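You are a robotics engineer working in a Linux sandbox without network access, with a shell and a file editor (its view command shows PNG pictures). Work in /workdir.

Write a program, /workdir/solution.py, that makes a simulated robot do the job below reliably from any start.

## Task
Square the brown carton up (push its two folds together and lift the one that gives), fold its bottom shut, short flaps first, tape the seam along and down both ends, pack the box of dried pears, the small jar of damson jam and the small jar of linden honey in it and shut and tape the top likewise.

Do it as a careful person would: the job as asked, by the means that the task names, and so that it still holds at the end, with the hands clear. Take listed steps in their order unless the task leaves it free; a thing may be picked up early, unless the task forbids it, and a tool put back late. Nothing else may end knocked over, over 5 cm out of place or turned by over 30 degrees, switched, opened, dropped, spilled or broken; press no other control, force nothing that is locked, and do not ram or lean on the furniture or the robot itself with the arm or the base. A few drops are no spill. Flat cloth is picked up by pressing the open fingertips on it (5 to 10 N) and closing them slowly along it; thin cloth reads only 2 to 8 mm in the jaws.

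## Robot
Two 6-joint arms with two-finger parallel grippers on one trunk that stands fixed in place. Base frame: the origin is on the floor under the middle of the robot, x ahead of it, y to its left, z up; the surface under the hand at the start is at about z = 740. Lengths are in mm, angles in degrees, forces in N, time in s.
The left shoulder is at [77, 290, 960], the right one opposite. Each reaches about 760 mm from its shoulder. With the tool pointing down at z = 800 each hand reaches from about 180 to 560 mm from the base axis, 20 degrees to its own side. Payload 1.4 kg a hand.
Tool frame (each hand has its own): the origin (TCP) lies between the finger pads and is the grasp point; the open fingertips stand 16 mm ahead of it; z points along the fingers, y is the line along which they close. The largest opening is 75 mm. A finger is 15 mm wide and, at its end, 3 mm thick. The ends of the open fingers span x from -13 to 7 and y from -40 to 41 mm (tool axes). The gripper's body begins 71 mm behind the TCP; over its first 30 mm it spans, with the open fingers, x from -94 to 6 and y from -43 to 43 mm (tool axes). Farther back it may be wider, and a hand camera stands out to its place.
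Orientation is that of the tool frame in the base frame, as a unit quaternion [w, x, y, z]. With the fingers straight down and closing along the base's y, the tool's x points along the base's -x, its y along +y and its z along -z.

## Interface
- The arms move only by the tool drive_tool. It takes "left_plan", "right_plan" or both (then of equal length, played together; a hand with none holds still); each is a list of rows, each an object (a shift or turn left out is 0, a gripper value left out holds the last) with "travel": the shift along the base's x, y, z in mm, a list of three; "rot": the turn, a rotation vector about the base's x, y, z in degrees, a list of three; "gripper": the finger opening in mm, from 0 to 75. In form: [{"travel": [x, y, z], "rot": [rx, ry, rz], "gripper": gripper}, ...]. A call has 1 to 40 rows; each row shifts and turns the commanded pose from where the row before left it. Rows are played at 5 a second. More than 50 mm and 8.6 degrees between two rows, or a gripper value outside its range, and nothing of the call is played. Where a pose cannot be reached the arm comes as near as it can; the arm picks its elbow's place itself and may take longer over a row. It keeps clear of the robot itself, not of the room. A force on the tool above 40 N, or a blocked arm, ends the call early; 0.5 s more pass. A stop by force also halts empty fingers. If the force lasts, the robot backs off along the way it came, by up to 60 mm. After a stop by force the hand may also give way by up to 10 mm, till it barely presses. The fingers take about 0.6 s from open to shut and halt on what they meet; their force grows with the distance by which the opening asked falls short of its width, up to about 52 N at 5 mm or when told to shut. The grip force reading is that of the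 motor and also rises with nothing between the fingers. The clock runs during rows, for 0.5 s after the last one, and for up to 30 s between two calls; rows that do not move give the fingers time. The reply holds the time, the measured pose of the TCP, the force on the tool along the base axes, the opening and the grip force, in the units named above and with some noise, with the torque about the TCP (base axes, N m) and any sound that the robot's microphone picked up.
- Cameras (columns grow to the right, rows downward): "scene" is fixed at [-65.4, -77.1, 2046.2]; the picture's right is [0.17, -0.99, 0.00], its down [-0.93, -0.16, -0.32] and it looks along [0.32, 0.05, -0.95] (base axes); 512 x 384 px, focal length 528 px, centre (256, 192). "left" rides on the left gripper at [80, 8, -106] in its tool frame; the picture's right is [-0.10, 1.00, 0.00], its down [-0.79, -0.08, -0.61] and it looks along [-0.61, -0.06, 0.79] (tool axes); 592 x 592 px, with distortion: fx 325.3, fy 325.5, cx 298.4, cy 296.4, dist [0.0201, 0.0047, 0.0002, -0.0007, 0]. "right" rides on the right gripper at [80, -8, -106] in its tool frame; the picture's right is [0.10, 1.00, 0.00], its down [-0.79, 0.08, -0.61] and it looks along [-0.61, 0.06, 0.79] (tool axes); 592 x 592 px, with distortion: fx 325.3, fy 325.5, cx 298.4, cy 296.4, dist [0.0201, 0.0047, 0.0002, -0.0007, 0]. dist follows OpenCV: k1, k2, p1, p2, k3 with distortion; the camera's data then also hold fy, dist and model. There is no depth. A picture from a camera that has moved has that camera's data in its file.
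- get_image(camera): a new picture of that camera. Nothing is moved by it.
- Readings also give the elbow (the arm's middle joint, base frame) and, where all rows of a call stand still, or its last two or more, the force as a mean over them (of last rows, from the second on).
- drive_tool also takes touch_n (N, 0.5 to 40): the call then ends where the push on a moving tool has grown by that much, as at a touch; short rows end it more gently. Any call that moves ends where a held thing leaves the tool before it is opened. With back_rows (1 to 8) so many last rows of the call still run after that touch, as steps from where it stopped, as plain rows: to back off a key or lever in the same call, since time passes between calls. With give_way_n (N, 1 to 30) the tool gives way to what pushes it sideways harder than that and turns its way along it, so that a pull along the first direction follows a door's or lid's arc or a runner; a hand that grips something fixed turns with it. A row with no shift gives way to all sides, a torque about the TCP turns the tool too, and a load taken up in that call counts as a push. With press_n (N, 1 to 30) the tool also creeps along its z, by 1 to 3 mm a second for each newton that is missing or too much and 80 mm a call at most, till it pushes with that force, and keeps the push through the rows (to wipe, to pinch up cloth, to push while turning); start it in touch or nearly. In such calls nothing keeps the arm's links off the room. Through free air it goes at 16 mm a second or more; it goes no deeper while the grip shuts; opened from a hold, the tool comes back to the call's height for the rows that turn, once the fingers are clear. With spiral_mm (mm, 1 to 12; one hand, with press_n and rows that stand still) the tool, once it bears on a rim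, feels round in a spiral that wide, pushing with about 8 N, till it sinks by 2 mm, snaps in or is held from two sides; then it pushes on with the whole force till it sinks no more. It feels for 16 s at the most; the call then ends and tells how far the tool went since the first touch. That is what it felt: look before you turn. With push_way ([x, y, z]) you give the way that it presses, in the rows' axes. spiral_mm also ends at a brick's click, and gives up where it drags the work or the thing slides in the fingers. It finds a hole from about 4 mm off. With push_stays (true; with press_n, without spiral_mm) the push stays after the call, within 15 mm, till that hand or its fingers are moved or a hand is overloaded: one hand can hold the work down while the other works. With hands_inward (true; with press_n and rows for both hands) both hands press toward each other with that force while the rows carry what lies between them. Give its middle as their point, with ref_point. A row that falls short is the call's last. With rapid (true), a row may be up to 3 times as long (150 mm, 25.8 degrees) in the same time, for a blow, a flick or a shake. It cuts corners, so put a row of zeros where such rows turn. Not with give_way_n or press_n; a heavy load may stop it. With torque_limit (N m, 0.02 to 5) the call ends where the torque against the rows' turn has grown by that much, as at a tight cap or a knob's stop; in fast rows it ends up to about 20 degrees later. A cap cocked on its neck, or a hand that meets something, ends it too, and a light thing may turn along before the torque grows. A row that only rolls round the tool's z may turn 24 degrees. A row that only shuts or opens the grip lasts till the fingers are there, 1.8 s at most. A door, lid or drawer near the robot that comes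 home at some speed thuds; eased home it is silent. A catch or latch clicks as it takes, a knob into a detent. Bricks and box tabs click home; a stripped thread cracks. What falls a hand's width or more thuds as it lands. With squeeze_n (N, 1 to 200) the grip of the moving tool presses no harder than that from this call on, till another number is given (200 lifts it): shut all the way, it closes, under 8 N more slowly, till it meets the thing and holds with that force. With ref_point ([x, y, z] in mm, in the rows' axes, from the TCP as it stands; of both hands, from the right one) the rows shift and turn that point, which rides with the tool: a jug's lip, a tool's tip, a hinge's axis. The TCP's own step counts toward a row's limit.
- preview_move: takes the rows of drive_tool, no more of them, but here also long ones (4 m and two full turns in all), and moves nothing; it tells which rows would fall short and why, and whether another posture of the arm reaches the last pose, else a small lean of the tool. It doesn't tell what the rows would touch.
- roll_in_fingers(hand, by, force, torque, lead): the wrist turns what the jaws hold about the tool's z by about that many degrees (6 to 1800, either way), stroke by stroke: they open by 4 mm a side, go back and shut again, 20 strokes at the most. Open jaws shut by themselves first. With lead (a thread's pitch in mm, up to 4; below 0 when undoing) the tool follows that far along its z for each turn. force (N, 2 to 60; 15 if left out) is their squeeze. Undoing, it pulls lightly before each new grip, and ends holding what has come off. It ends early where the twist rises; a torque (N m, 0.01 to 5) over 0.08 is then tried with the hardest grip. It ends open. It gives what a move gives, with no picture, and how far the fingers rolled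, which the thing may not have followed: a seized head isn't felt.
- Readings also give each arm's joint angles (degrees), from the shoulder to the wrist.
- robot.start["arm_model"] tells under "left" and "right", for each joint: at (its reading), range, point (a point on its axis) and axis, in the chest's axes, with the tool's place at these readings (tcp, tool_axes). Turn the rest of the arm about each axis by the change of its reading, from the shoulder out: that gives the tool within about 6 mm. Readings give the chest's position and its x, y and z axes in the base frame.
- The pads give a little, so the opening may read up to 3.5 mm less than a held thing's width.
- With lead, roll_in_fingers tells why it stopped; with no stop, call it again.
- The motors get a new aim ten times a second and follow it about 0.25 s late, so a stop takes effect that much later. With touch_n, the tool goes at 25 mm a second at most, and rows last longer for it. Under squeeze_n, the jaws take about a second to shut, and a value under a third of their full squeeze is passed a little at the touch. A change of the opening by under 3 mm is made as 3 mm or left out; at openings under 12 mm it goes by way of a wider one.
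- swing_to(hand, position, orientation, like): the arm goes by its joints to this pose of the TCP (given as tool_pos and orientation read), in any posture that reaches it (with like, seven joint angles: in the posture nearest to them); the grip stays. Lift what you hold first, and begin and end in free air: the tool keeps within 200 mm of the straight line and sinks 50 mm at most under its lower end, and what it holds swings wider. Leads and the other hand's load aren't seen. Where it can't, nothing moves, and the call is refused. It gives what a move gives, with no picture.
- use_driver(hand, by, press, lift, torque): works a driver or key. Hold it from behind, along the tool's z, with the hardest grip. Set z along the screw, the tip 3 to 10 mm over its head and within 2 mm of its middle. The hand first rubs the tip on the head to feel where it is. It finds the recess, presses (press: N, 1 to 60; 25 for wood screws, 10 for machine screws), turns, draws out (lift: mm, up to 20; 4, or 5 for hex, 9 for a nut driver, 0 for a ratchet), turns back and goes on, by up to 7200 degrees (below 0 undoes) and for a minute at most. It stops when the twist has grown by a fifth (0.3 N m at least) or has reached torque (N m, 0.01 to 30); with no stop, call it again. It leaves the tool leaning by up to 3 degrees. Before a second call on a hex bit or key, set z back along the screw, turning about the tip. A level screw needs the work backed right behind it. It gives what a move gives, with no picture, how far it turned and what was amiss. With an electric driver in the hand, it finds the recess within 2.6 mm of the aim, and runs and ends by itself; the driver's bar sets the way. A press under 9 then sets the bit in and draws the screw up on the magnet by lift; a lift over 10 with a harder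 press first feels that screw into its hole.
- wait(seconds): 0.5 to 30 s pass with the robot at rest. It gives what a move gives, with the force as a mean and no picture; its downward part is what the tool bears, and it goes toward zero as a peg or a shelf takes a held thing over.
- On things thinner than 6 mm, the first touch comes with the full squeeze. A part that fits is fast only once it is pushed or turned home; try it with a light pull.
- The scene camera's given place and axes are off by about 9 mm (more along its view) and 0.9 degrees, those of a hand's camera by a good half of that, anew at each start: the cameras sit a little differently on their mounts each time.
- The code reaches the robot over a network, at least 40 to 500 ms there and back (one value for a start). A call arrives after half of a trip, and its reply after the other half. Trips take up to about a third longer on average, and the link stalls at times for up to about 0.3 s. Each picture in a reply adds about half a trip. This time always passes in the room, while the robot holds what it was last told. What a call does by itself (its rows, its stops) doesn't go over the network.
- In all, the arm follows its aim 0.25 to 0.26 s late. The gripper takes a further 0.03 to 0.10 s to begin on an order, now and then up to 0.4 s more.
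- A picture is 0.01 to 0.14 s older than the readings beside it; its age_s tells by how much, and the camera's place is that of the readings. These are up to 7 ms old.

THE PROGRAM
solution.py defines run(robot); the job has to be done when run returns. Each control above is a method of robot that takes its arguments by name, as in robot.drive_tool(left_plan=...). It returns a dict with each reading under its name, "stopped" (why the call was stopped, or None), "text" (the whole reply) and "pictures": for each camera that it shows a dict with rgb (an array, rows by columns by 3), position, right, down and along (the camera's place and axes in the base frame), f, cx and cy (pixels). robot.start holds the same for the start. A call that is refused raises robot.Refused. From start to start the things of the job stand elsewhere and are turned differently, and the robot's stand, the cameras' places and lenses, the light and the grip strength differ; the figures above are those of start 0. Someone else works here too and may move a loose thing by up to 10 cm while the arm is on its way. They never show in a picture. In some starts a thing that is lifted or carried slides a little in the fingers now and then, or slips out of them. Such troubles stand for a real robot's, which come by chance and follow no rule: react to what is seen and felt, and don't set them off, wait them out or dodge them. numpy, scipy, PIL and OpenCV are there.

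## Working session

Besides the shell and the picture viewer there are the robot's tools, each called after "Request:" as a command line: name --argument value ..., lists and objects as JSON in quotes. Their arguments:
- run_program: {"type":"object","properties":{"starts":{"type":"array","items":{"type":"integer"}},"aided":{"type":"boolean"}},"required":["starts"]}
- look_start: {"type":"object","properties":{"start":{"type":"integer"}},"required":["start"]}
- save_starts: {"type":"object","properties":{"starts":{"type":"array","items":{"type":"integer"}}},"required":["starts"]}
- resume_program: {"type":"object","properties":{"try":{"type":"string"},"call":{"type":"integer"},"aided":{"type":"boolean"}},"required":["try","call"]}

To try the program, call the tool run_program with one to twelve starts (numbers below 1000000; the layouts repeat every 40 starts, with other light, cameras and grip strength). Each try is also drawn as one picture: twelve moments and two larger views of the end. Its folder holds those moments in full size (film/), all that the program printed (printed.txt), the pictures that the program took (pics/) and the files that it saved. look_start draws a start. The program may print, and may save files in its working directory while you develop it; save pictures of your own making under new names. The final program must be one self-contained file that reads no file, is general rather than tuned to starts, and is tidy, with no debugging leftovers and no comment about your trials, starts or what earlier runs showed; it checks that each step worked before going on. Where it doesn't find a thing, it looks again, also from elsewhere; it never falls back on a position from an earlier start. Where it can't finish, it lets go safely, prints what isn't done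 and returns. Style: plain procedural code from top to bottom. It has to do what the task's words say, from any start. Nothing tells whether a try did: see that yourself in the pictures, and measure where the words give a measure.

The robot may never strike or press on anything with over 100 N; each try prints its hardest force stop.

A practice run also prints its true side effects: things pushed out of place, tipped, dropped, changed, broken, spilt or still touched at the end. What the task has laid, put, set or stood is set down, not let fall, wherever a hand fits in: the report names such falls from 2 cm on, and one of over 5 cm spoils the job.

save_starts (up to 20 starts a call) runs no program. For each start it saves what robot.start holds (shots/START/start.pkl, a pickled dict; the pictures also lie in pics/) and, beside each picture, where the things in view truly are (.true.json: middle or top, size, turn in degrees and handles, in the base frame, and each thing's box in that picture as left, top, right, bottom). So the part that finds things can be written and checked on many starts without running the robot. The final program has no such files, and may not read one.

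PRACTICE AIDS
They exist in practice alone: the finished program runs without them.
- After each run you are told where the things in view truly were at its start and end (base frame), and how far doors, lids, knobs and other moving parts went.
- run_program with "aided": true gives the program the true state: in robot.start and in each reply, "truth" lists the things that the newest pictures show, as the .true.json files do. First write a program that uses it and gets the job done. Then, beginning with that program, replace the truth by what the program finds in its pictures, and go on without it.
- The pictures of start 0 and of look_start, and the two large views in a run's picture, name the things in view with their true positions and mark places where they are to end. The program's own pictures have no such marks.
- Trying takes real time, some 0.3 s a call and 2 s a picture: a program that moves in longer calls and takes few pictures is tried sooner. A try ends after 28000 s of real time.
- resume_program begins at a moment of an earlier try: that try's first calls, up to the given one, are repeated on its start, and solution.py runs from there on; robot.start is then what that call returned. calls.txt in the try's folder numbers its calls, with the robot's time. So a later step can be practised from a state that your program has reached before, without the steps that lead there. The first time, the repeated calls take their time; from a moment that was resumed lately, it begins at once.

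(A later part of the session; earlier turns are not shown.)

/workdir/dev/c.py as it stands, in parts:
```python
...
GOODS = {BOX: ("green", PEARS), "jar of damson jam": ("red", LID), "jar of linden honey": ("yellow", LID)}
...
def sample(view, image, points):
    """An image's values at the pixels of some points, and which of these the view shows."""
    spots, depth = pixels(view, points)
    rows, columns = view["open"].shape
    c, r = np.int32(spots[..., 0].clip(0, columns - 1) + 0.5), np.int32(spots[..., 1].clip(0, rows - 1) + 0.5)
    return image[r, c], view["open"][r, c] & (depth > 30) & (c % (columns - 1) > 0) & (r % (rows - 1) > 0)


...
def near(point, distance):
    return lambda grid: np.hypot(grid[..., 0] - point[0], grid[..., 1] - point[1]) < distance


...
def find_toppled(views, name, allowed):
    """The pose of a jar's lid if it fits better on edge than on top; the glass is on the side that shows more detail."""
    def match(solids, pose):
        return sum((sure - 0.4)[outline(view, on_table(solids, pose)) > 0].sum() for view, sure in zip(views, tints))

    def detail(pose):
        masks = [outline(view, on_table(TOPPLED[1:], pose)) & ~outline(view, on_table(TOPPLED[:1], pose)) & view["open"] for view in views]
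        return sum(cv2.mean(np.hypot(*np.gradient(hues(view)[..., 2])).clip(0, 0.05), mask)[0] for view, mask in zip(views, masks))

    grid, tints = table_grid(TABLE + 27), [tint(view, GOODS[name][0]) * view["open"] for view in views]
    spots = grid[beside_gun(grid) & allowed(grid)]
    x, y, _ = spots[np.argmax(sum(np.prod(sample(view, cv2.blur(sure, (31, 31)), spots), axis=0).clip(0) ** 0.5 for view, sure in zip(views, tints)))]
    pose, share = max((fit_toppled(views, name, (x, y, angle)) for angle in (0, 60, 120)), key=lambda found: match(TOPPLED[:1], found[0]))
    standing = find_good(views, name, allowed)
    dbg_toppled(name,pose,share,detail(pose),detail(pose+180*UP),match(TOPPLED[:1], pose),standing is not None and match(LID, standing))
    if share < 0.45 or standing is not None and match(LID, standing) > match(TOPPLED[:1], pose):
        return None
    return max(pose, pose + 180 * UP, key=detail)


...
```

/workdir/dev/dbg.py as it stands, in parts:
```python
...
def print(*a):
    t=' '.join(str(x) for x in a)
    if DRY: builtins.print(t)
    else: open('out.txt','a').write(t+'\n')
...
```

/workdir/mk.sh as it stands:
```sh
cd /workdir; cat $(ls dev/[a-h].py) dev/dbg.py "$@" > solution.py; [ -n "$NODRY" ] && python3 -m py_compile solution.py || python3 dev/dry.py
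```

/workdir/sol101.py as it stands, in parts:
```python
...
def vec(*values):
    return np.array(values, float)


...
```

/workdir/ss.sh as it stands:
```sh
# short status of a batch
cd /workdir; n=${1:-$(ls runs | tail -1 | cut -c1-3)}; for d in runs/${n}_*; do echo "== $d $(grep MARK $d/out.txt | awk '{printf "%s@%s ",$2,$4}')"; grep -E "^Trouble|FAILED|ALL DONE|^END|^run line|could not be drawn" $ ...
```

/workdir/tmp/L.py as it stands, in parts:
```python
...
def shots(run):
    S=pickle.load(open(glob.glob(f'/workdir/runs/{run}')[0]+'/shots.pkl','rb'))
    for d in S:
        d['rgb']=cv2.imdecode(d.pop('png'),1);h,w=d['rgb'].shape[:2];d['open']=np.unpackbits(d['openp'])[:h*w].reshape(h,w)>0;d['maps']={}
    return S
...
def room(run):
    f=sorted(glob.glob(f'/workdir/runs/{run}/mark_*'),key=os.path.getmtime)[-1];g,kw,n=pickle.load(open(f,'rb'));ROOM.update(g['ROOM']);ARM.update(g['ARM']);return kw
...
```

```bash
cd /workdir && awk '/^def look\(/,/^def slide_box/' dev/d.py
```

```text
def look(robot, target, distance, slope, hands=None, aside=0, height=TABLE + 220):
    """Pictures of a target from the given hands, or else from those on its side while the other one rests."""
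    goals = {} if hands else {hand: resting(hand) for hand in ARM}
    hands = hands or [hand for hand, s in SIDE.items() if target[1] * s > -170]
    for hand in hands:
        goals[hand] = viewing(hand, target + 40 * (len(hands) - 1) * SIDE[hand] * Y, distance, slope, aside)
    if len(hands) == 2 and crowded(*goals.values()):
        hands, goals["left"] = ["right"], resting("left")
    travel(robot, height, False, **goals)
    pause(robot, 0.7)
    return [take(robot, hand) for hand in hands]


def look_round(robot, swerve=0):
    """Pictures of the whole table from many postures of both arms."""
    views = []
    rest(robot, *ARM)
    for point, (heading, dip, roll) in SURVEY:
        go(robot, **{hand: swing(hand, at(vec(1, s, 1) * point, tool(heading * s + swerve, dip, roll * s), 0))
                     for hand, s in SIDE.items()}, speed=240, spin=42)
        pause(robot, 0.7)
        views += [take(robot, hand) for hand in ARM]
    return views


def footprint(name, pose):
    """Discs (x, y, radius) that cover a thing on the table."""
    discs = {"gun": [(-130, -18, 28), (-80, -18, 28), (-30, -20, 35), (38, 8, 56), (120, -35, 45)],
             BOX: [(-30, 0, 30), (0, 0, 27), (30, 0, 30)]}.get(name, [(0, 0, 27)])
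    return np.array([(*spot_of(pose, (x, y, 0))[:2], radius) for x, y, radius in discs])


def room_round(discs, *but):
    """The least gap between some discs and the loose things that are known to be on the table."""
    others = np.vstack([footprint(name, ROOM[name]) for name in (*GOODS, "gun") if name not in but and ROOM.get(name) is not None]
                       + [(0, 0, 0)])
    return (np.linalg.norm(discs[:, None, :2] - others[:, :2], axis=2) - discs[:, None, 2] - others[:, 2]).min(initial=np.inf)


def hand_room(hand, w, but=None):
    """The least gap between the low parts of a hand at a waypoint and the loose things, of which the gun is the lowest."""
    pivots, axes, _ = links(hand, joints(hand, w))
    points = np.vstack(placed(gripper_solids(w["grip"] or 0) + [BOOM, MOTOR, (MOTOR[::2] + MOTOR[1::2]) / 2], w["p"], w["R"])
                       + placed([WRIST], pivots[4], frame(SIDE[hand] * axes[4], axes[3])))
    discs, height = points * vec(1, 1, 0) + 4 * UP, points[:, 2] - TABLE
    return min(room_round(discs[height < 66], but), room_round(discs[height < 80], but, "gun"))


def touch_table(robot, views):
    """Put both hands' fingertips lightly on bare spots of the table; gives the joint angles there."""
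    bare = cv2.erode(np.uint8(plan_view(views, "table", TABLE) > 0), np.ones((13, 13), np.uint8)) > 0
    goals, touches = {}, {}
    for hand, s in SIDE.items():
        spots = sorted(table_grid(TABLE)[::4, ::4][bare[::4, ::4]], key=lambda p: length(p - vec(400, 200 * s, TABLE)))
        options = ([at(p, tool(bearing(outward(hand, p)), 90), 0)] for p in spots if p[1] * s > 60 and inside_table(p, 25))
        goals[hand] = first_fit(hand, (option for option in options if hand_room(hand, option[0]) > 20))[0]
    travel(robot, TABLE + 130, **{hand: moved(w, 20 * UP, 0) for hand, w in goals.items()})
    for depth in (0, 5, 10, 15, 20):
        if len(touches) < 2:
            go(robot, **{hand: moved(w, -depth * UP, push=-HEAVE) for hand, w in goals.items() if hand not in touches}, speed=30)
            pause(robot, 0.5)
            touches.update({hand: arm["q"] - arm["zero"] for hand, arm in ARM.items() if where(hand)[2] > TABLE - depth - 1})
    go(robot, **{hand: moved(w, 20 * UP) for hand, w in goals.items()})
    rest(robot, *ARM)
    return list(touches.items())


def find_all(views, points):
    find_edges(views, points)
    ROOM["gun"], ROOM["flat"] = find_gun(views), find_flat(views)
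    if ROOM["gun"] is None or ROOM["flat"] is None:
        return False
    ROOM.update({name: find_good(views, name) for name in GOODS})
    return all(ROOM[name] is not None for name in GOODS)


def recalibrate(robot, views, pairs, touches=()):
    points = calibrate(views, pairs, touches)
    if points is None:
        set_errors(np.zeros(30))
    pause(robot, 0.5)
    for hand, arm in ARM.items():
        arm["goal"] = at(where(hand), arm["R"])
    for view in views:
        view["place"], view["axes"] = camera_pose(view)
    return points is not None and find_all(views, points)


def survey(robot):
    """Learn the arms' errors, and find the table, the carton, the things to be packed and the tape gun."""
    views = []
    for swerve in (0, -15, 15):
        views = views[-16:] + look_round(robot, swerve)
        balance(views)
        pairs = matches(views)
        if recalibrate(robot, views, pairs) and recalibrate(robot, views, pairs, touch_table(robot, views)):
            ROOM["home"] = ROOM["gun"]
            ROOM["work"] = min(max(415, ROOM["near"] + 85), ROOM["back"] - 142)
            return
    raise Trouble("the carton, the tape gun or a thing to be packed was not found")


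# ---------------------------------------------------------------- picking and putting

def seek_gun(robot):
    """Look for the gun where it was laid; if it is not there, or was not laid down, see from several sides how it lies."""
    seen = None if ROOM["astray"].get("gun") else find_gun(look(robot, spot_of(ROOM["gun"]), 380, 55, ("right",)))
    for targets in (((440, -230), (590, -330), (600, -520), (480, -680), (380, -470)),
                    ((350, -650), (620, -660), (700, -430), (600, -150), (400, -330))):
        if seen is None:
            ROOM["astray"]["gun"] = True
            seen = find_fallen_gun([look(robot, vec(x, y, TABLE), 440, 52, ("right",), height=TABLE + 260)[0] for x, y in targets])
    if seen is None:
        raise Trouble("the tape gun was not found again")
    ROOM["gun"], ROOM["astray"]["gun"] = seen, False


def seek(robot, name):
    """Look for a thing that is not where it was, first round that place and then all over the table."""
    if name == "gun":
        seek_gun(robot)
        return
    seen = find_good(look(robot, spot_of(ROOM[name]), 380, 55, ("left",)), name)
    for target in (vec(400, 200, TABLE), vec(550, 50, TABLE), vec(330, -50, TABLE), vec(550, -400, TABLE)):
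        if seen is None:
            seen = find_good(look(robot, target, 420, 43), name)
    if seen is None:
        raise Trouble("the %s was not found again" % name)
    ROOM[name] = seen


def backed(w, distance, grip=None):
    return moved(w, -distance * w["R"] @ UP, grip)


def grasp_at(pose, point, R, pad, opening=75):
    """A grasp that puts the tool's point `pad` on a point of a thing; the waypoint's spot is the thing's foot."""
    return at(spot_of(pose), R, opening, spot=pad + R.T @ (spot_of(pose) - spot_of(pose, point)))


def carried(grasp, pose, goal, lift=0, grip=None):
    """The waypoint that puts a thing, taken at a pose with this grasp, at another pose."""
    return at(spot_of(goal, lift * UP), turn(UP, goal[2] - pose[2]) @ grasp["R"], grip, spot=grasp["spot"])


def choose_grasp(hand, name, grasps, spare=0):
    """The first grasp that the hand can reach clear of other things, or None."""
    for w in grasps:
        way_in = w, backed(w, 60, w["grip"])
        if margin(hand, *way_in, moved(w, 25 * UP)) > 5 + spare and min(hand_room(hand, step, name) for step in way_in) > 3 + spare:
            return w
    return None


def pick(robot, name, grasps, toppled=False):
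    """Take hold of a thing after a last look at it; gives the grasp, or None if none is within reach."""
    hand, width, weight, squeeze = ("right", 21, 3.8, 200) if name == "gun" else ("left", 44, 1.3, 25 if GOODS[name][1] is LID else 12)
    for _ in range(7):
        planned = choose_grasp(hand, name, grasps(ROOM[name]))
        if planned is None:
            return None
        travel(robot, ROOM["clear"], **{hand: backed(planned, 60, 75)})
        views, close = [take(robot, hand)], near(ROOM[name], 130)
        if toppled:
            seen = fit_toppled(views + ROOM["views"], name, ROOM[name])[0]
        else:
            seen = find_gun(views, close) if name == "gun" else find_good(views, name, close)
        if seen is None:
            seek(robot, name)
            continue
        ROOM[name] = seen
        w = min(grasps(seen), key=lambda w: length(turn_between(w["R"], planned["R"])) + length(w["p"] - planned["p"]), default=None)
        if w is None or length(w["p"] - planned["p"]) > 12 or length(turn_between(w["R"], planned["R"])) > 8:
            continue
        go(robot, **{hand: backed(w, 30, w["grip"])}, speed=80, exact=True)
        go(robot, **{hand: w}, speed=50, exact=True)
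        if abs(grip(robot, hand, 0, squeeze) - width) < 5:
            ARM[hand].update(load=(weight, w["spot"]), taken=w)
            ROOM["held"], ROOM["astray"][name] = (w["spot"], w["R"].T @ turn(UP, seen[2])), True
            dbg_pick(name)
            return w
        grip(robot, hand, 75)
        go(robot, **{hand: backed(w, 60)}, speed=80)
    raise Trouble("the %s could not be taken hold of" % name)


def let_go(robot, hand, opening):
    w = moved(ARM[hand]["goal"], max(0, off_goal(hand)[2] - 4) * UP)
    ARM[hand]["load"] = (0, TIP)
    go(robot, **{hand: w})
    grip(robot, hand, opening)
    go(robot, **{hand: backed(w, 50)}, speed=70)


def loose_grasps(name, pose):
    """Ways to take one of the goods with the left hand, the steepest first."""
    ahead = bearing(outward("left", pose))
    if GOODS[name][1] is LID:
        return [grasp_at(pose, 66 * UP, tool(ahead + aside, dip), vec(-1, 0, 5))
                for dip in around(90, 26, 122) for aside in (0, 30, -30, 60, -60)]
    return [grasp_at(pose, 47 * UP, tool(pose[2] + end, dip), vec(0, 0, 0)) for dip in around(90, 50, 122) for end in (0, 180)]


def packing_grasps(name, pose):
    """Grasps from straight above that leave the hand's body room between the open flaps."""
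    if GOODS[name][1] is LID:
        return [grasp_at(pose, 66 * UP, tool(bearing(outward("left", pose)) + aside, 90), vec(-1, 0, 7)) for aside in around(0, -90, 90, 15)]
    return [grasp_at(pose, vec(-30 * end, 0, 44), tool(pose[2] + 90 - 90 * end, 90), TIP, 66) for end in (1, -1)]


def parked(name, pose, ready, spare=0):
    """Whether a thing is out of the way of the work and, if it is to be ready, can be taken for packing."""
    discs, line = footprint(name, pose), np.interp(ROOM["left"], (330, 390), (198, 232))
    return ((discs[:, 1] - discs[:, 2]).min() > line + spare and room_round(discs, name) > 8 + spare
            and (not ready or choose_grasp("left", name, packing_grasps(name, pose), spare / 2) is not None))


def hinders_box(name, pose):
    """Whether a jar would stand close to the box while that cannot be taken where it is."""
    box = ROOM[BOX]
    return name != BOX and box is not None and length((pose - box)[:2]) < 175 and choose_grasp("left", BOX, loose_grasps(BOX, box)) is None


def ways_to_park(name, grasp):
    """Waypoints that take a held thing to free places at the left; a narrow table's near end is kept for the box."""
    pose, first = ROOM[name], max(290, ROOM["near"] + 33)
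    kept = 140 * (ROOM["left"] < 335 and name != BOX and ROOM[BOX] is not None)
    spots = sorted(block(np.arange(first + kept, 630, 8), np.arange(min(400, ROOM["left"] - 33), 230, -7), (0,)), key=lambda p: p[0] - p[1] / 5)
    wishes = (np.interp(ROOM["left"] - first, (-30, 100), (18, 45)), True), (18, True), (18, False)
    for (gap, ready), (x, y, _), aside in itertools.product(wishes, spots, around(0, -60, 60, 20)):
        goal = vec(x, y, pose[2] + bearing(outward("left", (x, y))) - bearing(outward("left", pose)) + aside)
        discs, down = footprint(name, goal), carried(grasp, pose, goal)
        if (inside_table(discs, 32).all() and room_round(discs, name) > gap
                and margin("left", down) > 4 and margin("left", backed(down, 50)) > -2
                and min(hand_room("left", backed(down, far, 65), name) for far in (0, 50)) > 8 and parked(name, goal, ready, 10)
                and not (gap > 18 and hinders_box(name, goal))):
            course = np.linspace(pose, goal, 15)
            low = min(min(room_round(footprint(name, p), name), hand_room("left", carried(grasp, pose, p, 15, 46), name)) for p in course) > 20
            yield [raised("left", carried(grasp, pose, p, 25 if low else 95), 0) for p in course[::7]] + [moved(down, 12 * UP)]


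def slide_box(robot):
```

```bash
cd /workdir && cat tmp/t91.py; timeout 500 python3 tmp/t91.py 103 2>&1 | tail -50
```

```text
from L import *
import L
ims=[]
for run in sorted(glob.glob('../runs/'+sys.argv[1]+'*')):
    S=shots(run[8:]);room(run[8:]);V=[v for v in S if 'is_toppled' in v['by'] and 'seek' not in v['by']];last=None
    for i in range(0,len(V)-2,3):
        W=V[i:i+3];T={}
        for v in W: T.update(v['truth'])
        for n in list(GOODS)[1:]:
            t=next(t for k,t in W[1]['truth'].items() if k.endswith(n));c=vec(*t['centre'])
            if not all(sample(v,v['open'],c[None])[1][0] for v in W): continue
            o=[];L.dbg_toppled=lambda *a:o.extend(a[2:]);p=find_toppled(W,n,near(c,220))
            e=None if p is None else length((spot_of(p,(-30,0,0))-c)[:2]);ok=(p is None) if t['tilt']<30 else e is not None and e<8
            print('' if ok else 'BAD',n[-3:],t['tilt'],e and round(e),'%.2f %.2f %.2f %d/%d'%tuple(o),end=' |')
    print()
```

```bash
cd /workdir/tmp && timeout 550 python3 t91.py 103 2>&1 | tail -20; cd ..; awk '/^def slide_box/,/^def square_up/' dev/d.py
```

```text
 ney 0 None 0.77 0.06 0.02 1305/3518 | jam 90 5 0.92 0.10 0.11 1553/0 |
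 jam 0 None 0.69 0.03 0.11 901/3444 | jam 0 None 0.68 0.03 0.10 913/3337 | jam 0 None 0.69 0.03 0.10 952/2683 | ney 90 3 0.48 0.01 0.10 230/0 | jam 0 None 0.71 0.11 0.10 1030/2946 |BAD ney 90 None 0.40 0.01 0.10 15/0 | ney 90 4 0.70 0.03 0.10 902/0 | ney 90 5 0.75 0.10 0.03 1132/0 | jam 90 2 0.93 0.04 0.12 1770/0 | jam 0 None 0.81 0.08 0.08 1492/4864 |BAD ney 90 None 0.34 0.09 0.02 -186/0 | jam 0 None 0.74 0.07 0.05 2034/6480 |BAD ney 90 None 0.30 0.09 0.02 -296/0 | jam 0 None 0.75 0.06 0.08 2307/7170 | ney 90 2 0.71 0.10 0.02 912/0 |
 ney 0 None 0.79 0.04 0.08 1860/6408 | ney 90 5 0.89 0.11 0.06 1600/0 | ney 90 5 0.80 0.10 0.03 1458/0 | ney 0 None 0.74 0.02 0.05 1209/3415 | jam 90 6 0.80 0.02 0.11 1714/0 | ney 0 None 0.76 0.02 0.07 1117/3576 | ney 0 None 0.70 0.07 0.02 1051/3656 |
def slide_box(robot):
    """Slide the box to where it can be taken, with a fingertip on its top and mostly along its length so that it does not tip."""
    seek(robot, BOX)
    pose, ahead = ROOM[BOX], outward("left", ROOM[BOX])
    wanted = -unit(ahead) if pose[0] > 330 else unit(2 * X + Y)
    along, across = (np.sign(way @ wanted) * way for way in turn(UP, pose[2]).T[:2])
    postures = [(90, 0), (98, 0), *itertools.product(range(70, 20, -7), (-90, 90))]

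    def options():
        for end, far, aside in itertools.product((along, -along), (100, 60), (40, 20)):
            pull = far * (end * np.cos(np.radians(aside)) + across * np.sin(np.radians(aside)))
            top = spot_of(pose, 60 * UP) + 12 * end - 17 * across
            if pull @ wanted > 20 and min(room_round(footprint(BOX, pose + t * pull), BOX) for t in (0.3, 0.6, 1)) > 12:
                paths = ([at(top + shift, tool(bearing(ahead), *posture), 0) for shift in (15 * UP, 0 * UP, pull)] for posture in postures)
                yield from (path for path in paths if min(hand_room("left", w, BOX) for w in path) > 8)

    above, on, end = first_fit("left", options())
    travel(robot, ROOM["clear"], left=above)
    go(robot, left=[moved(on, push=-HEAVE), moved(end, push=-HEAVE), end, moved(end, 40 * UP)], speed=45)
    ROOM[BOX] = pose + end["p"] - on["p"]
    seek(robot, BOX)


def is_toppled(robot, name):
    """Look for one of the goods that was not set down; gives whether it is a jar that lies on its side."""
    for target in [] if name == BOX else [ROOM[name], vec(400, 200, 0), vec(500, -50, 0)]:
        ROOM["views"] = [look(robot, spot_of(target), 370, slope, ("left",), aside)[0] for slope, aside in ((55, -45), (82, 0), (55, 45))]
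        seen = find_toppled(ROOM["views"], name, near(target, 220))
        if seen is not None:
            ROOM[name] = seen
            return True
        if find_good(ROOM["views"], name, near(target, 220)) is not None:
            break
    seek(robot, name)
    return False


def lay_handier(robot, name, grasp):
    """Lay the jar that is held on its side at a free place within easy reach, its lid turned toward the left shoulder."""
    def cost(spot):
        room = room_round(np.linspace(pose * (X + Y), spot, 4)[1:], name)
        return length((spot - pose)[:2]) + 3 * abs(length(outward("left", spot)) - 360) - 6 * min(room, 110)

    pose = ROOM[name]
    spot = min(block(np.arange(max(ROOM["near"] + 70, 350), 500, 15), np.arange(-40, ROOM["left"] - 70, 15), (0,)), key=cost)
    angle = wrap(bearing(outward("left", spot)) + 180 - pose[2])
    courses = [np.linspace(pose, spot + (pose[2] + part * angle) * UP, 5) for part in (1, 0.8, 0.6, 0.4, -0.6, 0)]
    path = first_fit("left", ([carried(grasp, pose, p, 25) for p in course] for course in courses), 4)
    go(robot, left=path, speed=80, exact=True)
    go(robot, left=moved(path[-1], -27 * UP), speed=30)
    let_go(robot, "left", 66)
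    ROOM[name] = spot
    if not is_toppled(robot, name):
        raise Trouble("the %s does not lie where it was laid" % name)


def raise_jar(robot, name):
    """Take a lying jar by its lid, lift it and turn it upright; gives the grasp as for a standing jar, or None."""
    def grasps(pose):
        postures = (180, 45), (180, 53), (0, 120), (180, 70), (180, 90), (180, 110), (0, 100), (0, 80), (0, 60), (0, 45)
        return [grasp_at(pose, 27 * UP, turn(UP, pose[2]) @ turn(X, lean) @ tool(*posture), pad, 66)
                for lean in (0, 20, -20) for posture in postures]

    pad = vec(-1, 0, 7)
    for _ in range(4):
        lying = pick(robot, name, grasps, True)
        if lying is None:
            break
        pose = ROOM[name]
        for aside in around(0, -150, 150, 15):
            path = [at(spot_of(pose, 91 * UP), turn(UP, aside * t) @ turn(turn(UP, pose[2]) @ Y, -90 * t) @ lying["R"], spot=pad)
                    for t in np.linspace(0, 1, 5)]
            if path[-1]["R"][2, 2] < -0.45 and margin("left", *path) > 12 and min(hand_room("left", w, name) for w in path) > 15:
                go(robot, left=path, speed=80)
                ARM["left"]["taken"] = grasp_at(pose, 66 * UP, path[-1]["R"], pad)
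                return ARM["left"]["taken"]
        lay_handier(robot, name, lying)
    return None


def park(robot, name, ready=False):
    """Move one of the goods to the left, out of the way."""
    put_down, toppled = False, ROOM["astray"].get(name) and is_toppled(robot, name)
    for _ in range(8):
        if toppled and not put_down:
            grasp = raise_jar(robot, name)
        elif parked(name, ROOM[name], ready or not put_down) and (put_down or not hinders_box(name, ROOM[name])):
            ROOM["astray"][name] = False
            return
        else:
            grasp = pick(robot, name, lambda pose: loose_grasps(name, pose))
        if grasp is None:
            if GOODS[name][1] is LID:
                break
            slide_box(robot)
            continue
        path = first_fit("left", ways_to_park(name, grasp), 4)
        go(robot, left=path, speed=100, exact=True)
        go(robot, left=moved(path[-1], -14 * UP), speed=30)
        let_go(robot, "left", 68)
        put_down = True
        foot = path[-1]["p"] + path[-1]["R"] @ grasp["spot"]
        ROOM[name] = vec(*foot[:2], ROOM[name][2] + turn_between(grasp["R"], path[-1]["R"])[2])
        seen = find_good([take(robot, "left")], name, near(foot, 60))
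        if seen is None:
            seek(robot, name)
        else:
            ROOM[name] = seen
    raise Trouble("the %s could not be moved out of the way" % name)


def make_room(robot):
    for name in sorted(GOODS, key=lambda name: length(outward("left", ROOM[name]))):
        park(robot, name)


# ---------------------------------------------------------------- squaring the carton up

def look_flat(robot):
    for aside in (0, 25, -25):
        seen = find_flat(look(robot, spot_of(ROOM["flat"]), 380, 43, aside=aside, height=TABLE + 130))
        if seen is not None:
            ROOM["flat"] = seen
            return seen
    raise Trouble("the flat carton was not found again")


def dragging(path, force):
    """The path with a push along it, to overcome friction."""
    return path[:1] + [dict(b, push=b["push"] + force * (b["p"] - a["p"]) / (length(b["p"] - a["p"]) + 0.5)) for a, b in zip(path, path[1:])]


def follow_paths(robot, paths, height):
    travel(robot, height, **{hand: path[0] for hand, path in paths.items()})
    go(robot, **{hand: path[1:] for hand, path in paths.items()}, speed=55, spin=15)


def steer(robot, course, left_tip, hands=tuple(ARM), press=4):
    """Lead the carton through a course of poses with the left fingertip on its top and the right one across from it."""
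    def options(s):
        for dip, inward, follow in itertools.product(around(74, 58, 98), (35, 55, 15), (1, 0.5)):
            path = dragging([at(spot_of(p, vec(s, s, 1) * left_tip), tool(follow * (p[2] - course[:, 2].mean()) - s * inward, dip), 0, -press * UP)
                             for p in course], 0.6 * press)
            yield [moved(path[0], 20 * UP, 0)] + path + [moved(path[-1]), moved(path[-1], 20 * UP)]

    follow_paths(robot, {hand: first_fit(hand, options(SIDE[hand])) for hand in hands}, TABLE + max(130, left_tip[2] + 40))


def lay_out(robot):
    """Slide the flat carton until it lies between the arms; gives its lowest wall's pose."""
    goal = vec(min(max(412, ROOM["near"] + 65), ROOM["back"] - 132), -105, -90)
    for attempt in range(7):
        pose = look_flat(robot)
        error = vec(*(goal - pose)[:2], wrap(goal[2] - pose[2]))
        if length(error[:2]) < 15 + 3 * attempt and abs(error[2]) < 4 + attempt:
            return vec(*spot_of(pose, -70 * X)[:2], pose[2])
        if length(outward("left", pose)) > 660:
            rest(robot, "left")
            steer(robot, np.linspace(pose, (*goal[:2], pose[2]), 7), 9 * UP, ("right",))
            continue
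        step = np.clip(error[2], -50, 50)
        course = np.linspace(pose, (*goal[:2], pose[2] + step), 7)
        for p in course[1:]:
            p[0] -= max(0, np.vstack(on_table(FLAT, p))[:, 0].max() - ROOM["back"] + 10)
        steer(robot, course, (115 * turn(UP, -pose[2] - step / 2) @ Y).clip((-115, -95, 9), (115, 95, 9)))
    raise Trouble("the flat carton could not be slid into place")


def fold_hands(pose, angle, force, holder="left", away=0, up=0, back=0):
    """One fingertip at the tube's fold on the table, the other at the fold across from it, lifted by an angle."""
    a = turn(UP, pose[2]) @ X * SIDE[holder]
    far = turn(UP, pose[2]) @ Y
    low = spot_of(pose) - 103 * a + 2 * UP
    high = spot_of(pose) + 100 * a + 2 * UP + 142 * (a * np.cos(np.radians(angle)) + UP * np.sin(np.radians(angle)))
    slope, lean = np.interp(angle, (60, 110), (1, 0.65)), np.interp(angle, (20, 100), (0, 0.2))
    return {holder: at(low - back * a + up * UP, frame(a - slope * UP, -far), 0, force * a - 3.5 * UP * (up == 0)),
            "right" if holder == "left" else "left":
                at(high + away * a + up * UP, frame(0.18 * a - UP + lean * far, -far), 0, force * unit(low - high))}


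def both(robot, *steps, **how):
    return go(robot, **{hand: [step[hand] for step in steps] for hand in ARM}, **how)


def square_up(robot):
```

```bash
cd /workdir/tmp && cat > t92.py <<'E'
from L import *
import L
for run in sorted(glob.glob('../runs/'+sys.argv[1]+'*')):
    S=shots(run[8:]);room(run[8:]);V=[v for v in S if 'is_toppled' in v['by'] and 'seek' not in v['by']];last=None
    for i in range(0,len(V)-2,6):
        W=V[i:i+3]
        for n in list(GOODS)[1:]:
            t=next(t for k,t in W[1]['truth'].items() if k.endswith(n));c=vec(*t['centre'])
            if not all(sample(v,v['open'],c[None])[1][0] for v in W): continue
            o=[];L.dbg_toppled=lambda *a:o.extend(a[2:]);p=find_toppled(W,n,lambda g:near(c,260)(g)&~near(c,130)(g))
            print(n[-3:],'%.2f'%o[0],end=' |')
    print()
E
timeout 550 python3 t92.py 103 2>&1 | tail
```

```text
ney 0.04 |
jam 0.00 |jam 0.00 |ney 0.00 |ney 0.00 |jam 0.00 |ney 0.00 |jam 0.00 |ney 0.08 |
ney 0.01 |ney 0.00 |jam 0.00 |ney 0.00 |
```

```bash
cd /workdir && sed -i 's/if share < 0.45 or standing is not None/if share < 0.25 or standing is not None/' dev/c.py && grep -n "share < 0.25" dev/c.py && NODRY=1 ./mk.sh dev/x.py
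```

```text
287:    if share < 0.25 or standing is not None and match(LID, standing) > match(TOPPLED[:1], pose):
```

Request:
run_program --starts '[204,211]' --aided true

```text
start 204: the program ran to its end; ended at 603 s after 268 calls; force stops 0; side effects: none; picture: runs/104_start204/film.png
truly, at the start (base frame, mm): box of dried pears middle [673.0, 12.0, 770.0], turned -91.0 degrees; brown carton inside top [480.0, -132.0, 813.0], turned -105.0 degrees; small jar of damson jam middle [579.0, 44.0, 776.0], turned 55.0 degrees; small jar of linden honey middle [430.0, 24.0, 776.0], turned -134.0 degrees; brown carton back bottom flap middle [404.0, -256.0, 751.0], turned to 0.0 degrees (shut 90.0, open 0.0); brown carton front bottom flap middle [440.0, -121.0, 742.0], turned to 0.0 degrees (shut 90.0, open 0.0); brown carton back wall middle [487.0, -278.0, 751.0], turned to 178.0 degrees (shut 90.0, open 0.0); brown carton left bottom flap middle [451.0, -93.0, 748.0], turned to 0.0 degrees (shut 90.0, open 0.0); brown carton left wall middle [531.0, -114.0, 748.0], turned to 2.0 degrees (shut 90.0, open 0.0); brown carton back top flap middle [571.0, -300.0, 751.0], turned to 0.0 degrees (shut 90.0, open 0.0); brown carton front top flap middle [607.0, -165.0, 742.0], turned to 0.0 degrees (shut 90.0, open 0.0); brown carton left top flap middle [611.0, -135.0, 748.0], turned to 0.0 degrees (shut 90.0, open 0.0); folded green t-shirt middle [527.0, 640.0, 771.0], turned -89.0 degrees; folded blue t-shirt middle [530.0, 644.0, 750.0], turned -91.0 degrees
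truly, at the end (base frame, mm): brown carton middle [371.0, -123.0, 861.0], turned -46.0 degrees; box of dried pears middle [487.0, 300.0, 770.0], turned -64.0 degrees; brown carton inside top [423.0, -73.0, 906.0], turned -46.0 degrees; small jar of damson jam middle [426.0, 256.0, 776.0], turned 74.0 degrees; brown carton front bottom flap middle [392.0, -103.0, 934.0], turned to 52.9 degrees (shut 90.0, open 0.0); brown carton left bottom flap middle [379.0, -29.0, 909.0], turned to 88.7 degrees (shut 90.0, open 0.0); brown carton back bottom flap middle [459.0, -48.0, 934.0], turned to 52.4 degrees (shut 90.0, open 0.0); brown carton left wall middle [356.0, -2.0, 861.0], turned to 87.3 degrees (shut 90.0, open 0.0); brown carton right bottom flap middle [472.0, -123.0, 909.0], turned to 88.6 degrees (shut 90.0, open 0.0); brown carton back wall middle [480.0, -29.0, 861.0], turned to 92.7 degrees (shut 90.0, open 0.0); brown carton right wall middle [496.0, -150.0, 861.0], turned to 87.3 degrees (shut 90.0, open 0.0); brown carton left top flap middle [356.0, -2.0, 779.0], turned to 1.2 degrees (shut 90.0, open 0.0); brown carton front top flap middle [372.0, -122.0, 775.0], turned to 1.1 degrees (shut 90.0, open 0.0); brown carton back top flap middle [479.0, -29.0, 775.0], turned to 1.0 degrees (shut 90.0, open 0.0); brown carton right top flap middle [496.0, -150.0, 779.0], turned to -0.0 degrees (shut 90.0, open 0.0)
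truly, parts that move: brown carton back bottom flap turns from 90 (shut) to 0 (open) degrees: 0 at the start, -7.6 to 90.3 on the way, 52.4 at the end; brown carton front bottom flap turns from 90 (shut) to 0 (open) degrees: 0 at the start, -4.2 to 90.3 on the way, 52.9 at the end; brown carton back wall turns from 90 (shut) to 0 (open) degrees: 178 at the start, 45 to 178 on the way, 92.7 at the end; brown carton left bottom flap turns from 90 (shut) to 0 (open) degrees: 0 at the start, -1.6 to 116.5 on the way, 88.7 at the end; brown carton left wall turns from 90 (shut) to 0 (open) degrees: 2 at the start, 2 to 135 on the way, 87.3 at the end; brown carton back top flap turns from 90 (shut) to 0 (open) degrees: 0 at the start, -0.9 to 2.4 on the way, 1 at the end; brown carton front top flap turns from 90 (shut) to 0 (open) degrees: 0 at the start, -0.2 to 2.9 on the way, 1.1 at the end; brown carton left top flap turns from 90 (shut) to 0 (open) degrees: 0 at the start, 0 to 3.8 on the way, 1.2 at the end

start 211: the program ran to its end; ended at 471 s after 253 calls; force stops 0; side effects: none; picture: runs/104_start211/film.png
truly, at the start (base frame, mm): brown carton middle [354.0, -98.0, 742.0], turned -139.0 degrees; box of dried pears middle [453.0, 167.0, 770.0], turned 57.0 degrees; brown carton inside top [325.0, -64.0, 813.0], turned -139.0 degrees; small jar of damson jam middle [347.0, 149.0, 776.0], turned -115.0 degrees; small jar of linden honey middle [240.0, 175.0, 776.0], turned -166.0 degrees; brown carton left wall middle [377.0, -78.0, 748.0], turned to 2.0 degrees (shut 90.0, open 0.0); brown carton left bottom flap middle [323.0, -16.0, 748.0], turned to 0.0 degrees (shut 90.0, open 0.0); brown carton front bottom flap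 middle [298.0, -32.0, 742.0], turned to 0.0 degrees (shut 90.0, open 0.0); brown carton back wall middle [249.0, -189.0, 751.0], turned to 178.0 degrees (shut 90.0, open 0.0); brown carton left top flap middle [431.0, -140.0, 748.0], turned to 0.0 degrees (shut 90.0, open 0.0); brown carton front top flap middle [411.0, -163.0, 742.0], turned to 0.0 degrees (shut 90.0, open 0.0); brown carton back bottom flap middle [192.0, -124.0, 751.0], turned to 0.0 degrees (shut 90.0, open 0.0); brown carton back top flap middle [305.0, -255.0, 751.0], turned to 0.0 degrees (shut 90.0, open 0.0); red tape gun middle [372.0, -410.0, 769.0], turned 23.0 degrees; carton leaflet middle [669.0, -221.0, 873.0], turned -90.0 degrees
truly, at the end (base frame, mm): brown carton middle [364.0, -110.0, 861.0], turned -48.0 degrees; box of dried pears middle [399.0, 401.0, 770.0], turned 93.0 degrees; brown carton inside top [417.0, -62.0, 906.0], turned -48.0 degrees; small jar of damson jam middle [296.0, 294.0, 776.0], turned -88.0 degrees; brown carton front bottom flap middle [385.0, -91.0, 934.0], turned to 52.9 degrees (shut 90.0, open 0.0); brown carton left bottom flap middle [375.0, -16.0, 909.0], turned to 88.7 degrees (shut 90.0, open 0.0); brown carton back bottom flap middle [454.0, -38.0, 934.0], turned to 52.3 degrees (shut 90.0, open 0.0); brown carton left wall middle [352.0, 12.0, 861.0], turned to 87.3 degrees (shut 90.0, open 0.0); brown carton right bottom flap middle [465.0, -113.0, 909.0], turned to 88.6 degrees (shut 90.0, open 0.0); brown carton back wall middle [475.0, -19.0, 861.0], turned to 92.7 degrees (shut 90.0, open 0.0); brown carton right wall middle [487.0, -141.0, 861.0], turned to 87.3 degrees (shut 90.0, open 0.0); brown carton left top flap middle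 [353.0, 11.0, 779.0], turned to 1.2 degrees (shut 90.0, open 0.0); brown carton front top flap middle [364.0, -110.0, 775.0], turned to 0.8 degrees (shut 90.0, open 0.0); brown carton back top flap middle [475.0, -20.0, 775.0], turned to 1.7 degrees (shut 90.0, open 0.0); brown carton right top flap middle [487.0, -141.0, 779.0], turned to -0.1 degrees (shut 90.0, open 0.0); red tape gun middle [372.0, -410.0, 769.0], turned 23.0 degrees
truly, parts that move: brown carton left wall turns from 90 (shut) to 0 (open) degrees: 2 at the start, 2 to 135 on the way, 87.3 at the end; brown carton left bottom flap turns from 90 (shut) to 0 (open) degrees: 0 at the start, -0.5 to 117 on the way, 88.7 at the end; brown carton front bottom flap turns from 90 (shut) to 0 (open) degrees: 0 at the start, -1.5 to 90.3 on the way, 52.9 at the end; brown carton back wall turns from 90 (shut) to 0 (open) degrees: 178 at the start, 45 to 178 on the way, 92.7 at the end; brown carton left top flap turns from 90 (shut) to 0 (open) degrees: 0 at the start, 0 to 3.9 on the way, 1.2 at the end; brown carton front top flap turns from 90 (shut) to 0 (open) degrees: 0 at the start, -0.4 to 5 on the way, 0.8 at the end; brown carton back bottom flap turns from 90 (shut) to 0 (open) degrees: 0 at the start, -6.7 to 90.3 on the way, 52.3 at the end; brown carton back top flap turns from 90 (shut) to 0 (open) degrees: 0 at the start, -1 to 2.2 on the way, 1.7 at the end
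```

```bash
cd /workdir; ./ss.sh 104; for s in 204 211; do cat runs/104_start$s/out.txt | cut -c1-200 | tail -32; done
```

```text
== runs/104_start204 m0@44 m1@121 m2@174 m3@268 
1 ALL DONE
1 END call 268 t=602 cpu=35
== runs/104_start211 m0@46 m1@101 m2@152 m3@253 
1 ALL DONE
1 END call 253 t=471 cpu=30
{'near': 340, 'left': 360, 'right': -800, 'back': 719, 'work': 425} [ 548.6 -561.5    2.3]
MARK m0 call 44 t=86 C[523, -143, 742] y-105 t0
55 pick honey [426.  21.   0.] err [-2.5 -1.3]
75 pick n jam [573.  46.   0.] err [-4.8  1.6]
114 pick pears [557. 147. 101.] err [-0.6 -1.8]
MARK m1 call 121 t=241 
156 lying [412 -30 -91  91] 0.98  C[414, -29, 742] y-91 t0 lw90
169 stood L e-1,-1,-1 F1,0,0 g75 R e3,1,3 F0,1,-1 g40 C[358, -94, 861] y-54 t90 lw81
173 standing [422 -59 -52  78] 0.96 err [0.9 0.2 1.7] 
MARK m2 call 174 t=382 C[358, -94, 861] y-54 t90 lw81
178 standing [426 -59 -50  78] 0.97 err [4.1 0.3 3.6] 
185 pinched 2.5 L e1,1,-1 F2,0,1 g75 R e0,1,-2 F5,1,1 g2 C[355, -121, 862] y-43 t90 lw84
194 standing [414 -73 -43  82] 0.96 err [ 1.5 -0.   1. ] 
199 pinched 2.5 L e0,1,0 F-3,0,-1 g75 R e0,-2,0 F0,2,2 g2 C[375, -115, 862] y-36 t90 rb28 lw84
208 standing [426 -61 -38  84] 0.97 err [ 4.4  3.7 -0.5] 
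214 shifted L e-1,2,-1 F3,-1,2 g75 R e3,-2,0 F-2,-3,-1 g2 C[363, -115, 862] y-54 t90 lb28 rb28 lw85
220 standing [426 -75 -52  83] 0.97 err [2.2 1.4 1.8] 
223 shorts L e-1,3,-2 F2,-1,4 g72 R e3,-4,3 F0,-2,8 g0 C[364, -115, 861] y-54 t90 lb114 rb107 lw87
228 rolled L e-1,2,-4 F0,3,7 g5 R e0,-1,-2 F-2,1,2 g0 C[364, -118, 861] y-52 t90 Kb47 lb98 rb97 lw87
232 beside L e-2,1,-3 F0,2,6 g5 R e0,0,1 F0,-1,1 g0 C[364, -119, 861] y-52 t90 Kb48 lb98 rb96 lw87
241 pushed 9.0 L e0,1,-2 F2,2,2 g4 R e-3,-1,-8 F0,-1,6 g0 C[369, -118, 862] y-51 t90 Kb41 fb65 lb95 rb88 lw87
247 pushed 4.3 L e-1,0,-3 F2,0,4 g4 R e3,0,2 F3,1,6 g0 C[368, -120, 861] y-51 t90 Kb40 fb79 lb94 rb88 lw87
248 right shut L e-1,0,-2 F-1,1,4 g4 R e3,0,-1 F2,2,9 g0 C[367, -120, 861] y-51 t90 Kb40 fb90 lb94 rb90 lw87
253 out L e-1,2,-2 F0,0,1 g0 R e2,-1,-1 F1,1,10 g0 C[365, -123, 861] y-49 t90 Kb25 fb90 lb90 rb90 lw87
260 pushed 9.6 L e-3,2,-9 F0,1,8 g0 R e1,0,-1 F0,0,6 g0 C[365, -123, 861] y-49 t90 Kb90 fb90 lb90 rb90 ft2 lw87
261 left shut L e1,-2,1 F1,0,11 g0 R e1,0,-1 F2,2,8 g0 C[365, -123, 861] y-49 t90 Kb90 fb90 lb90 rb90 ft2 lw87
267 standing [427 -76 -46  86] 0.96 err [1.3 0.1 0. ] 
267 flaps [52 54] L e2,2,-3 F-4,0,-2 g75 R e-1,-1,3 F1,2,2 g75 C[371, -123, 861] y-46 t90 Kb52 fb52 lb88 rb88 lw87
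MARK m3 call 268 t=602 C[371, -123, 861] y-46 t90 Kb52 fb52 lb88 rb88 lw87
ALL DONE
END call 268 t=602 cpu=35
{'near': 140, 'left': 472, 'right': -780, 'back': 556, 'work': 414} [ 366.6 -410.7   23. ]
MARK m0 call 46 t=70 
57 pick honey [237. 176.   0.] err [-1.6  0.5]
73 pick n jam [345. 149.   0.] err [-3.3 -0.1]
92 pick pears [452. 168.  58.] err [-1.4  1. ]
MARK m1 call 101 t=151 
133 lying [418 -25 -97  89] 0.97  C[420, -25, 742] y-97 t0 lw89
147 stood L e-3,-1,0 F2,0,1 g75 R e2,2,3 F1,1,-1 g40 C[350, -97, 861] y-55 t90 lw83
151 standing [415 -63 -55  83] 0.97 err [2.  0.4 0.3] 
MARK m2 call 152 t=278 C[350, -97, 861] y-55 t90 lw83
156 standing [415 -63 -54  82] 0.96 err [ 1.9 -0.1  0.8] 
163 pinched 2.4 L e1,1,0 F2,0,1 g75 R e-1,0,-1 F4,2,0 g2 C[347, -109, 862] y-50 t90 lw85
172 standing [410 -68 -50  85] 0.97 err [ 1.7 -0.3  0.6] 
179 pinched 2.4 L e-1,-1,1 F2,-1,2 g75 R e1,-1,1 F-2,-1,1 g2 C[359, -110, 862] y-47 t90 rb28 lw85
188 standing [415 -60 -46  86] 0.98 err [ 1.5 -0.1  0.4] 
193 shifted L e0,1,0 F1,0,2 g75 R e3,3,1 F4,1,1 g2 C[356, -103, 862] y-55 t89 lb27 rb28 lw86
199 standing [419 -65 -55  86] 0.97 err [ 1.5 -1.   0.3] 
203 shorts L e0,2,-2 F2,-1,4 g72 R e6,0,3 F0,-1,7 g0 C[359, -104, 861] y-55 t90 lb115 rb105 lw87
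   ! 210 stopped in row 28 (left hand): the arm was blocked; the commanded pose is now the measured one
212 rolled L e-1,-1,-2 F0,-1,1 g5 R e2,4,3 F1,0,0 g0 C[357, -108, 862] y-53 t90 Kb42 lb97 rb92 ft2 lw87
217 beside L e-1,-3,-1 F0,0,1 g5 R e0,0,0 F0,0,2 g0 C[357, -109, 862] y-53 t90 Kb41 lb97 rb88 ft2 lw87
225 pushed 8.2 L e-2,-1,-2 F3,3,3 g5 R e-4,-2,-9 F0,0,5 g0 C[360, -107, 861] y-52 t90 Kb40 fb62 lb96 rb88 lw87
231 pushed 3.9 L e-3,-3,-2 F-1,1,4 g4 R e-1,-2,-1 F2,0,5 g0 C[357, -109, 861] y-53 t90 Kb39 fb86 lb95 rb89 lw87
232 right shut L e-3,-2,-2 F2,-1,2 g4 R e-1,-3,-1 F2,0,11 g0 C[357, -109, 861] y-53 t90 Kb39 fb90 lb95 rb90 lw87
237 out L e-2,1,1 F-1,1,1 g0 R e-2,-3,-1 F2,1,10 g0 C[355, -111, 861] y-51 t90 Kb21 fb90 lb90 rb90 lw87
245 pushed 9.2 L e-2,-3,1 F1,0,11 g0 R e-2,-3,-1 F-1,0,8 g0 C[355, -111, 861] y-51 t90 Kb90 fb90 lb90 rb90 lw87
246 left shut L e1,-4,3 F0,0,10 g0 R e-2,-3,-1 F-1,0,7 g0 C[355, -111, 861] y-51 t90 Kb90 fb90 lb90 rb90 lw87
252 standing [421 -65 -48  87] 0.96 err [ 1.9 -0.4  0.1] 
252 flaps [54 54] L e-2,1,-2 F2,0,-1 g75 R e-2,-3,4 F2,1,2 g75 C[364, -110, 861] y-48 t90 Kb52 fb52 lb88 rb88 lw87
MARK m3 call 253 t=471 C[364, -110, 861] y-48 t90 Kb52 fb52 lb88 rb88 lw87
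ALL DONE
END call 253 t=471 cpu=30
```

```bash
cd /workdir && cat dev/h.py dev/g.py
```

```text
# ---------------------------------------------------------------- the job

def free_hands(robot):
    """Let go of the carton, put back what a hand carries, and draw both hands back."""
    for k, hand in enumerate(sorted(ARM, key=lambda hand: ARM[hand]["load"][0]) * 2):
        arm, aside = ARM[hand], 30 * (k > 1) * SIDE[hand] * Y
        if k > 1 and length(where(hand, 0 * UP) - resting(hand)["p"]) < 30:
            continue
        try:
            pause(robot, 0.5)
            start_afresh(robot, hand)
            if arm["load"][0] and arm["gap"] > 12:
                go(robot, **{hand: first_fit(hand, ([moved(backed(arm["goal"], far), 15 * UP)] for far in (130, 80, 30, 0)))}, speed=60)
                travel(robot, TABLE + (250 if hand == "left" else 150), False, **{hand: raised(hand, moved(arm["taken"], 110 * UP), 0)})
                go(robot, **{hand: moved(arm["taken"])}, speed=28)
                let_go(robot, hand, 60)
            elif not arm["load"][0] and where(hand)[2] < TABLE + 260:
                grip(robot, hand, min(arm["gap"] + 20, 75))
                ways = [[moved(backed(arm["goal"], far), aside)] for far in (95, 70, 45, 25, 0)]
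                go(robot, **{hand: first_fit(hand, [way for way in ways[:2] if hand_room(hand, way[0]) > 10] + ways[2:], 2)}, speed=60)
            arm["load"] = (0, TIP)
            travel(robot, TABLE + 270, False, **{hand: resting(hand)})
        except (Trouble, robot.Refused) as trouble:
            print("The %s hand could not be drawn back: %s." % (hand, trouble))


def tidy_up(robot):
    move_gun(robot, ROOM["home"])
    rest(robot, *ARM)


STEPS = [("finding the things", survey),
         ("making room", make_room),
         ("squaring the carton up", stand_up),
         ("folding the bottom", fold, False),
         ("taping one half of the bottom", tape, False, False),
         ("taping the other half of the bottom", tape, False, True),
         ("turning the carton over", turn_over),
         *[("packing the " + name, pack, name, end) for name, end in zip(GOODS, (0, -1, 1))],
         ("folding the top", fold, True),
         ("taping one half of the top", tape, True, False),
         ("taping the other half of the top", tape, True, True),
         ("putting the tape gun back", tidy_up)]


def carry_out(robot, title, step, *details):
    """Do a step, and begin it anew after a mishap; gives whether it worked."""
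    for _ in range(4):
        try:
            step(robot, *details)
            return True
        except (Trouble, robot.Refused) as trouble:
            print("Trouble in %s: %s." % (title, trouble))
            dbg_trouble()
            free_hands(robot)
            if any(arm["load"][0] for arm in ARM.values()):
                break
    return False


def run(robot):
    note(robot.start)
    for hand in ARM:
        start_afresh(robot, hand)
    for done, step in enumerate(STEPS):
        if not carry_out(robot, *step):
            print("Not done: %s." % ", ".join(title for title, *_ in STEPS[done:]))
            return
    print("The carton is packed, shut and taped.")


# ---------------------------------------------------------------- turning the carton over and packing it

def tumble(robot, pose, turns):
    """Lift the carton by a fingertip on each end, a little off its middle, ease it through a quarter turn and set it down."""
    ahead, start, high, end = (24, 108, 158, 96) if turns == 2 else (-2 * turns, 75, 129, 84)
    goal = vec(ROOM["work"] + (-40 if turns == 2 else 5), -88, pose[2])
    # The fingertips' gap to the carton, their height, their roll together and against each other, and their push.
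    steps = ((20, start, -27, 0, 0), (6, start, -27, 0, 0), (0, start, -27, 0, 2), (0, start, -27, 0, 7), (0, high, -27, 0, 7),
             (0, high, 27, 0, 7), (0, high, 12, 20, 7), (0, high, 12, -20, 7), (0, high, 12, 20, 7), (0, high - 8, 20, 0, 7),
             (0, end + 8, 27, 0, 7), (0, end - 2, 27, 0, 5), (0, end - 2, 27, 0, 0), (22, end + 8, 8, 0, 0), (24, 205, 0, 0, 0))

    def options(hand):
        def axes(dip, aside, middle, roll, rub=0):
            return tool(bearing(inward) + s * aside, dip, s * (np.sign(turns) * roll - middle) + rub)

        def slant(posture):
            """The fingertips' rubber meets the card only while this stays below 1."""
            return max(np.abs(((inward @ axes(*posture, roll))[:2] - (0.2, 0)) / (0.37, 0.27)).max() for roll in (-27, 0, 27))

        s = SIDE[hand]
        inward = s * turn(UP, pose[2]) @ X
        for posture in sorted(itertools.product((12, 15, 18, 22, 26), range(0, 26, 5), (55, 65, 75, 85)), key=slant):
            path = [at(spot_of(place, (0, ahead, height)) - (104 + away) * inward, axes(*posture, roll, rub), 0, force * inward)
                    for place, (away, height, roll, rub, force) in zip([pose] * 5 + [goal] * 10, steps)]
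            if all(hand_room(hand, w) > 5 and (HAND @ w["R"].T + w["p"])[:, 2].min() > TABLE + 10 for w in path):
                yield path

    follow_paths(robot, {hand: first_fit(hand, options(hand), 4) for hand in ARM}, TABLE + HINGE[False] + 40)


def turn_over(robot):
    """Turn the bottom-up carton upright in two quarter turns."""
    if "tumbling" not in ROOM:
        ROOM["tumbling"] = turn_carton(robot, False, vec(ROOM["work"] - 14, -78, -95))
    for aside in (-20, -20, -20, 0, 20, 0, -20):
        seen = find_tumbled(look(robot, spot_of(ROOM["carton"], 90 * UP), 440, 50, None, aside, TABLE + 230), ROOM["carton"])
        if seen:
            ROOM["carton"], turns = seen
            dbg('turns',turns)
            if not turns:
                return
            tumble(robot, *seen)
    raise Trouble("the carton did not come upright")


def put_in(robot, pose, name, end):
    """Stand one of the goods on the carton's floor: a jar at either end (-1, 1), or the box across the middle (0)."""
    def inside(height, along=62):
        return at(spot_of(pose, (along * end, 0 if end else -8, 2 * BOARD + height)), tool(pose[2] + 90 + 90 * end, 90), spot=grasp["spot"])

    rest(robot, "right")
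    park(robot, name, True)
    grasp = pick(robot, name, lambda place: packing_grasps(name, place))
    if grasp is None:
        raise Trouble("the %s is out of reach" % name)
    high = TABLE + HINGE[True] + 155
    go(robot, left=raised("left", grasp, TABLE + 130), speed=100)
    go(robot, left=over_to("left", raised("left", inside(0, 38), high - 5), high), speed=120, exact=True)
    for w in (raised("left", inside(125, 42), 0), inside(72), inside(40), inside(15)):
        go(robot, left=[w, w], speed=45)
        if off_goal("left")[2] > 14:
            raise Trouble("the %s met something on its way into the carton" % name)
        go(robot, left=w, exact=True)
    go(robot, left=inside(-3), speed=25)
    dbg('down')
    let_go(robot, "left", 56)
    go(robot, left=raised("left", inside(135), 0), speed=80)


def lies_inside(robot, pose, name):
    """Whether a look from above shows one of the goods in the carton."""
    def within(grid):
        return (np.abs((grid - spot_of(pose)) @ turn(UP, pose[2]))[..., :2] < (95, 65)).all(-1)

    seen = find_good(look(robot, spot_of(pose, 60 * UP), 340, 82, ("left",)), name, within)
    dbg_inside(name,seen)
    return seen is not None and within(spot_of(seen))


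def pack(robot, name, end):
    ROOM["clear"] = TABLE + HINGE[True] + 100
    pose = shift_carton(robot, True, OPEN, vec(ROOM["work"], 20, -126), 8 * abs(end))
    if ("carried", name) not in ROOM or not lies_inside(robot, pose, name):
        ROOM["carried", name] = True
        put_in(robot, pose, name, end)
        if not lies_inside(robot, pose, name):
            raise Trouble("the %s is not seen in the carton" % name)
    ROOM[name] = None
```

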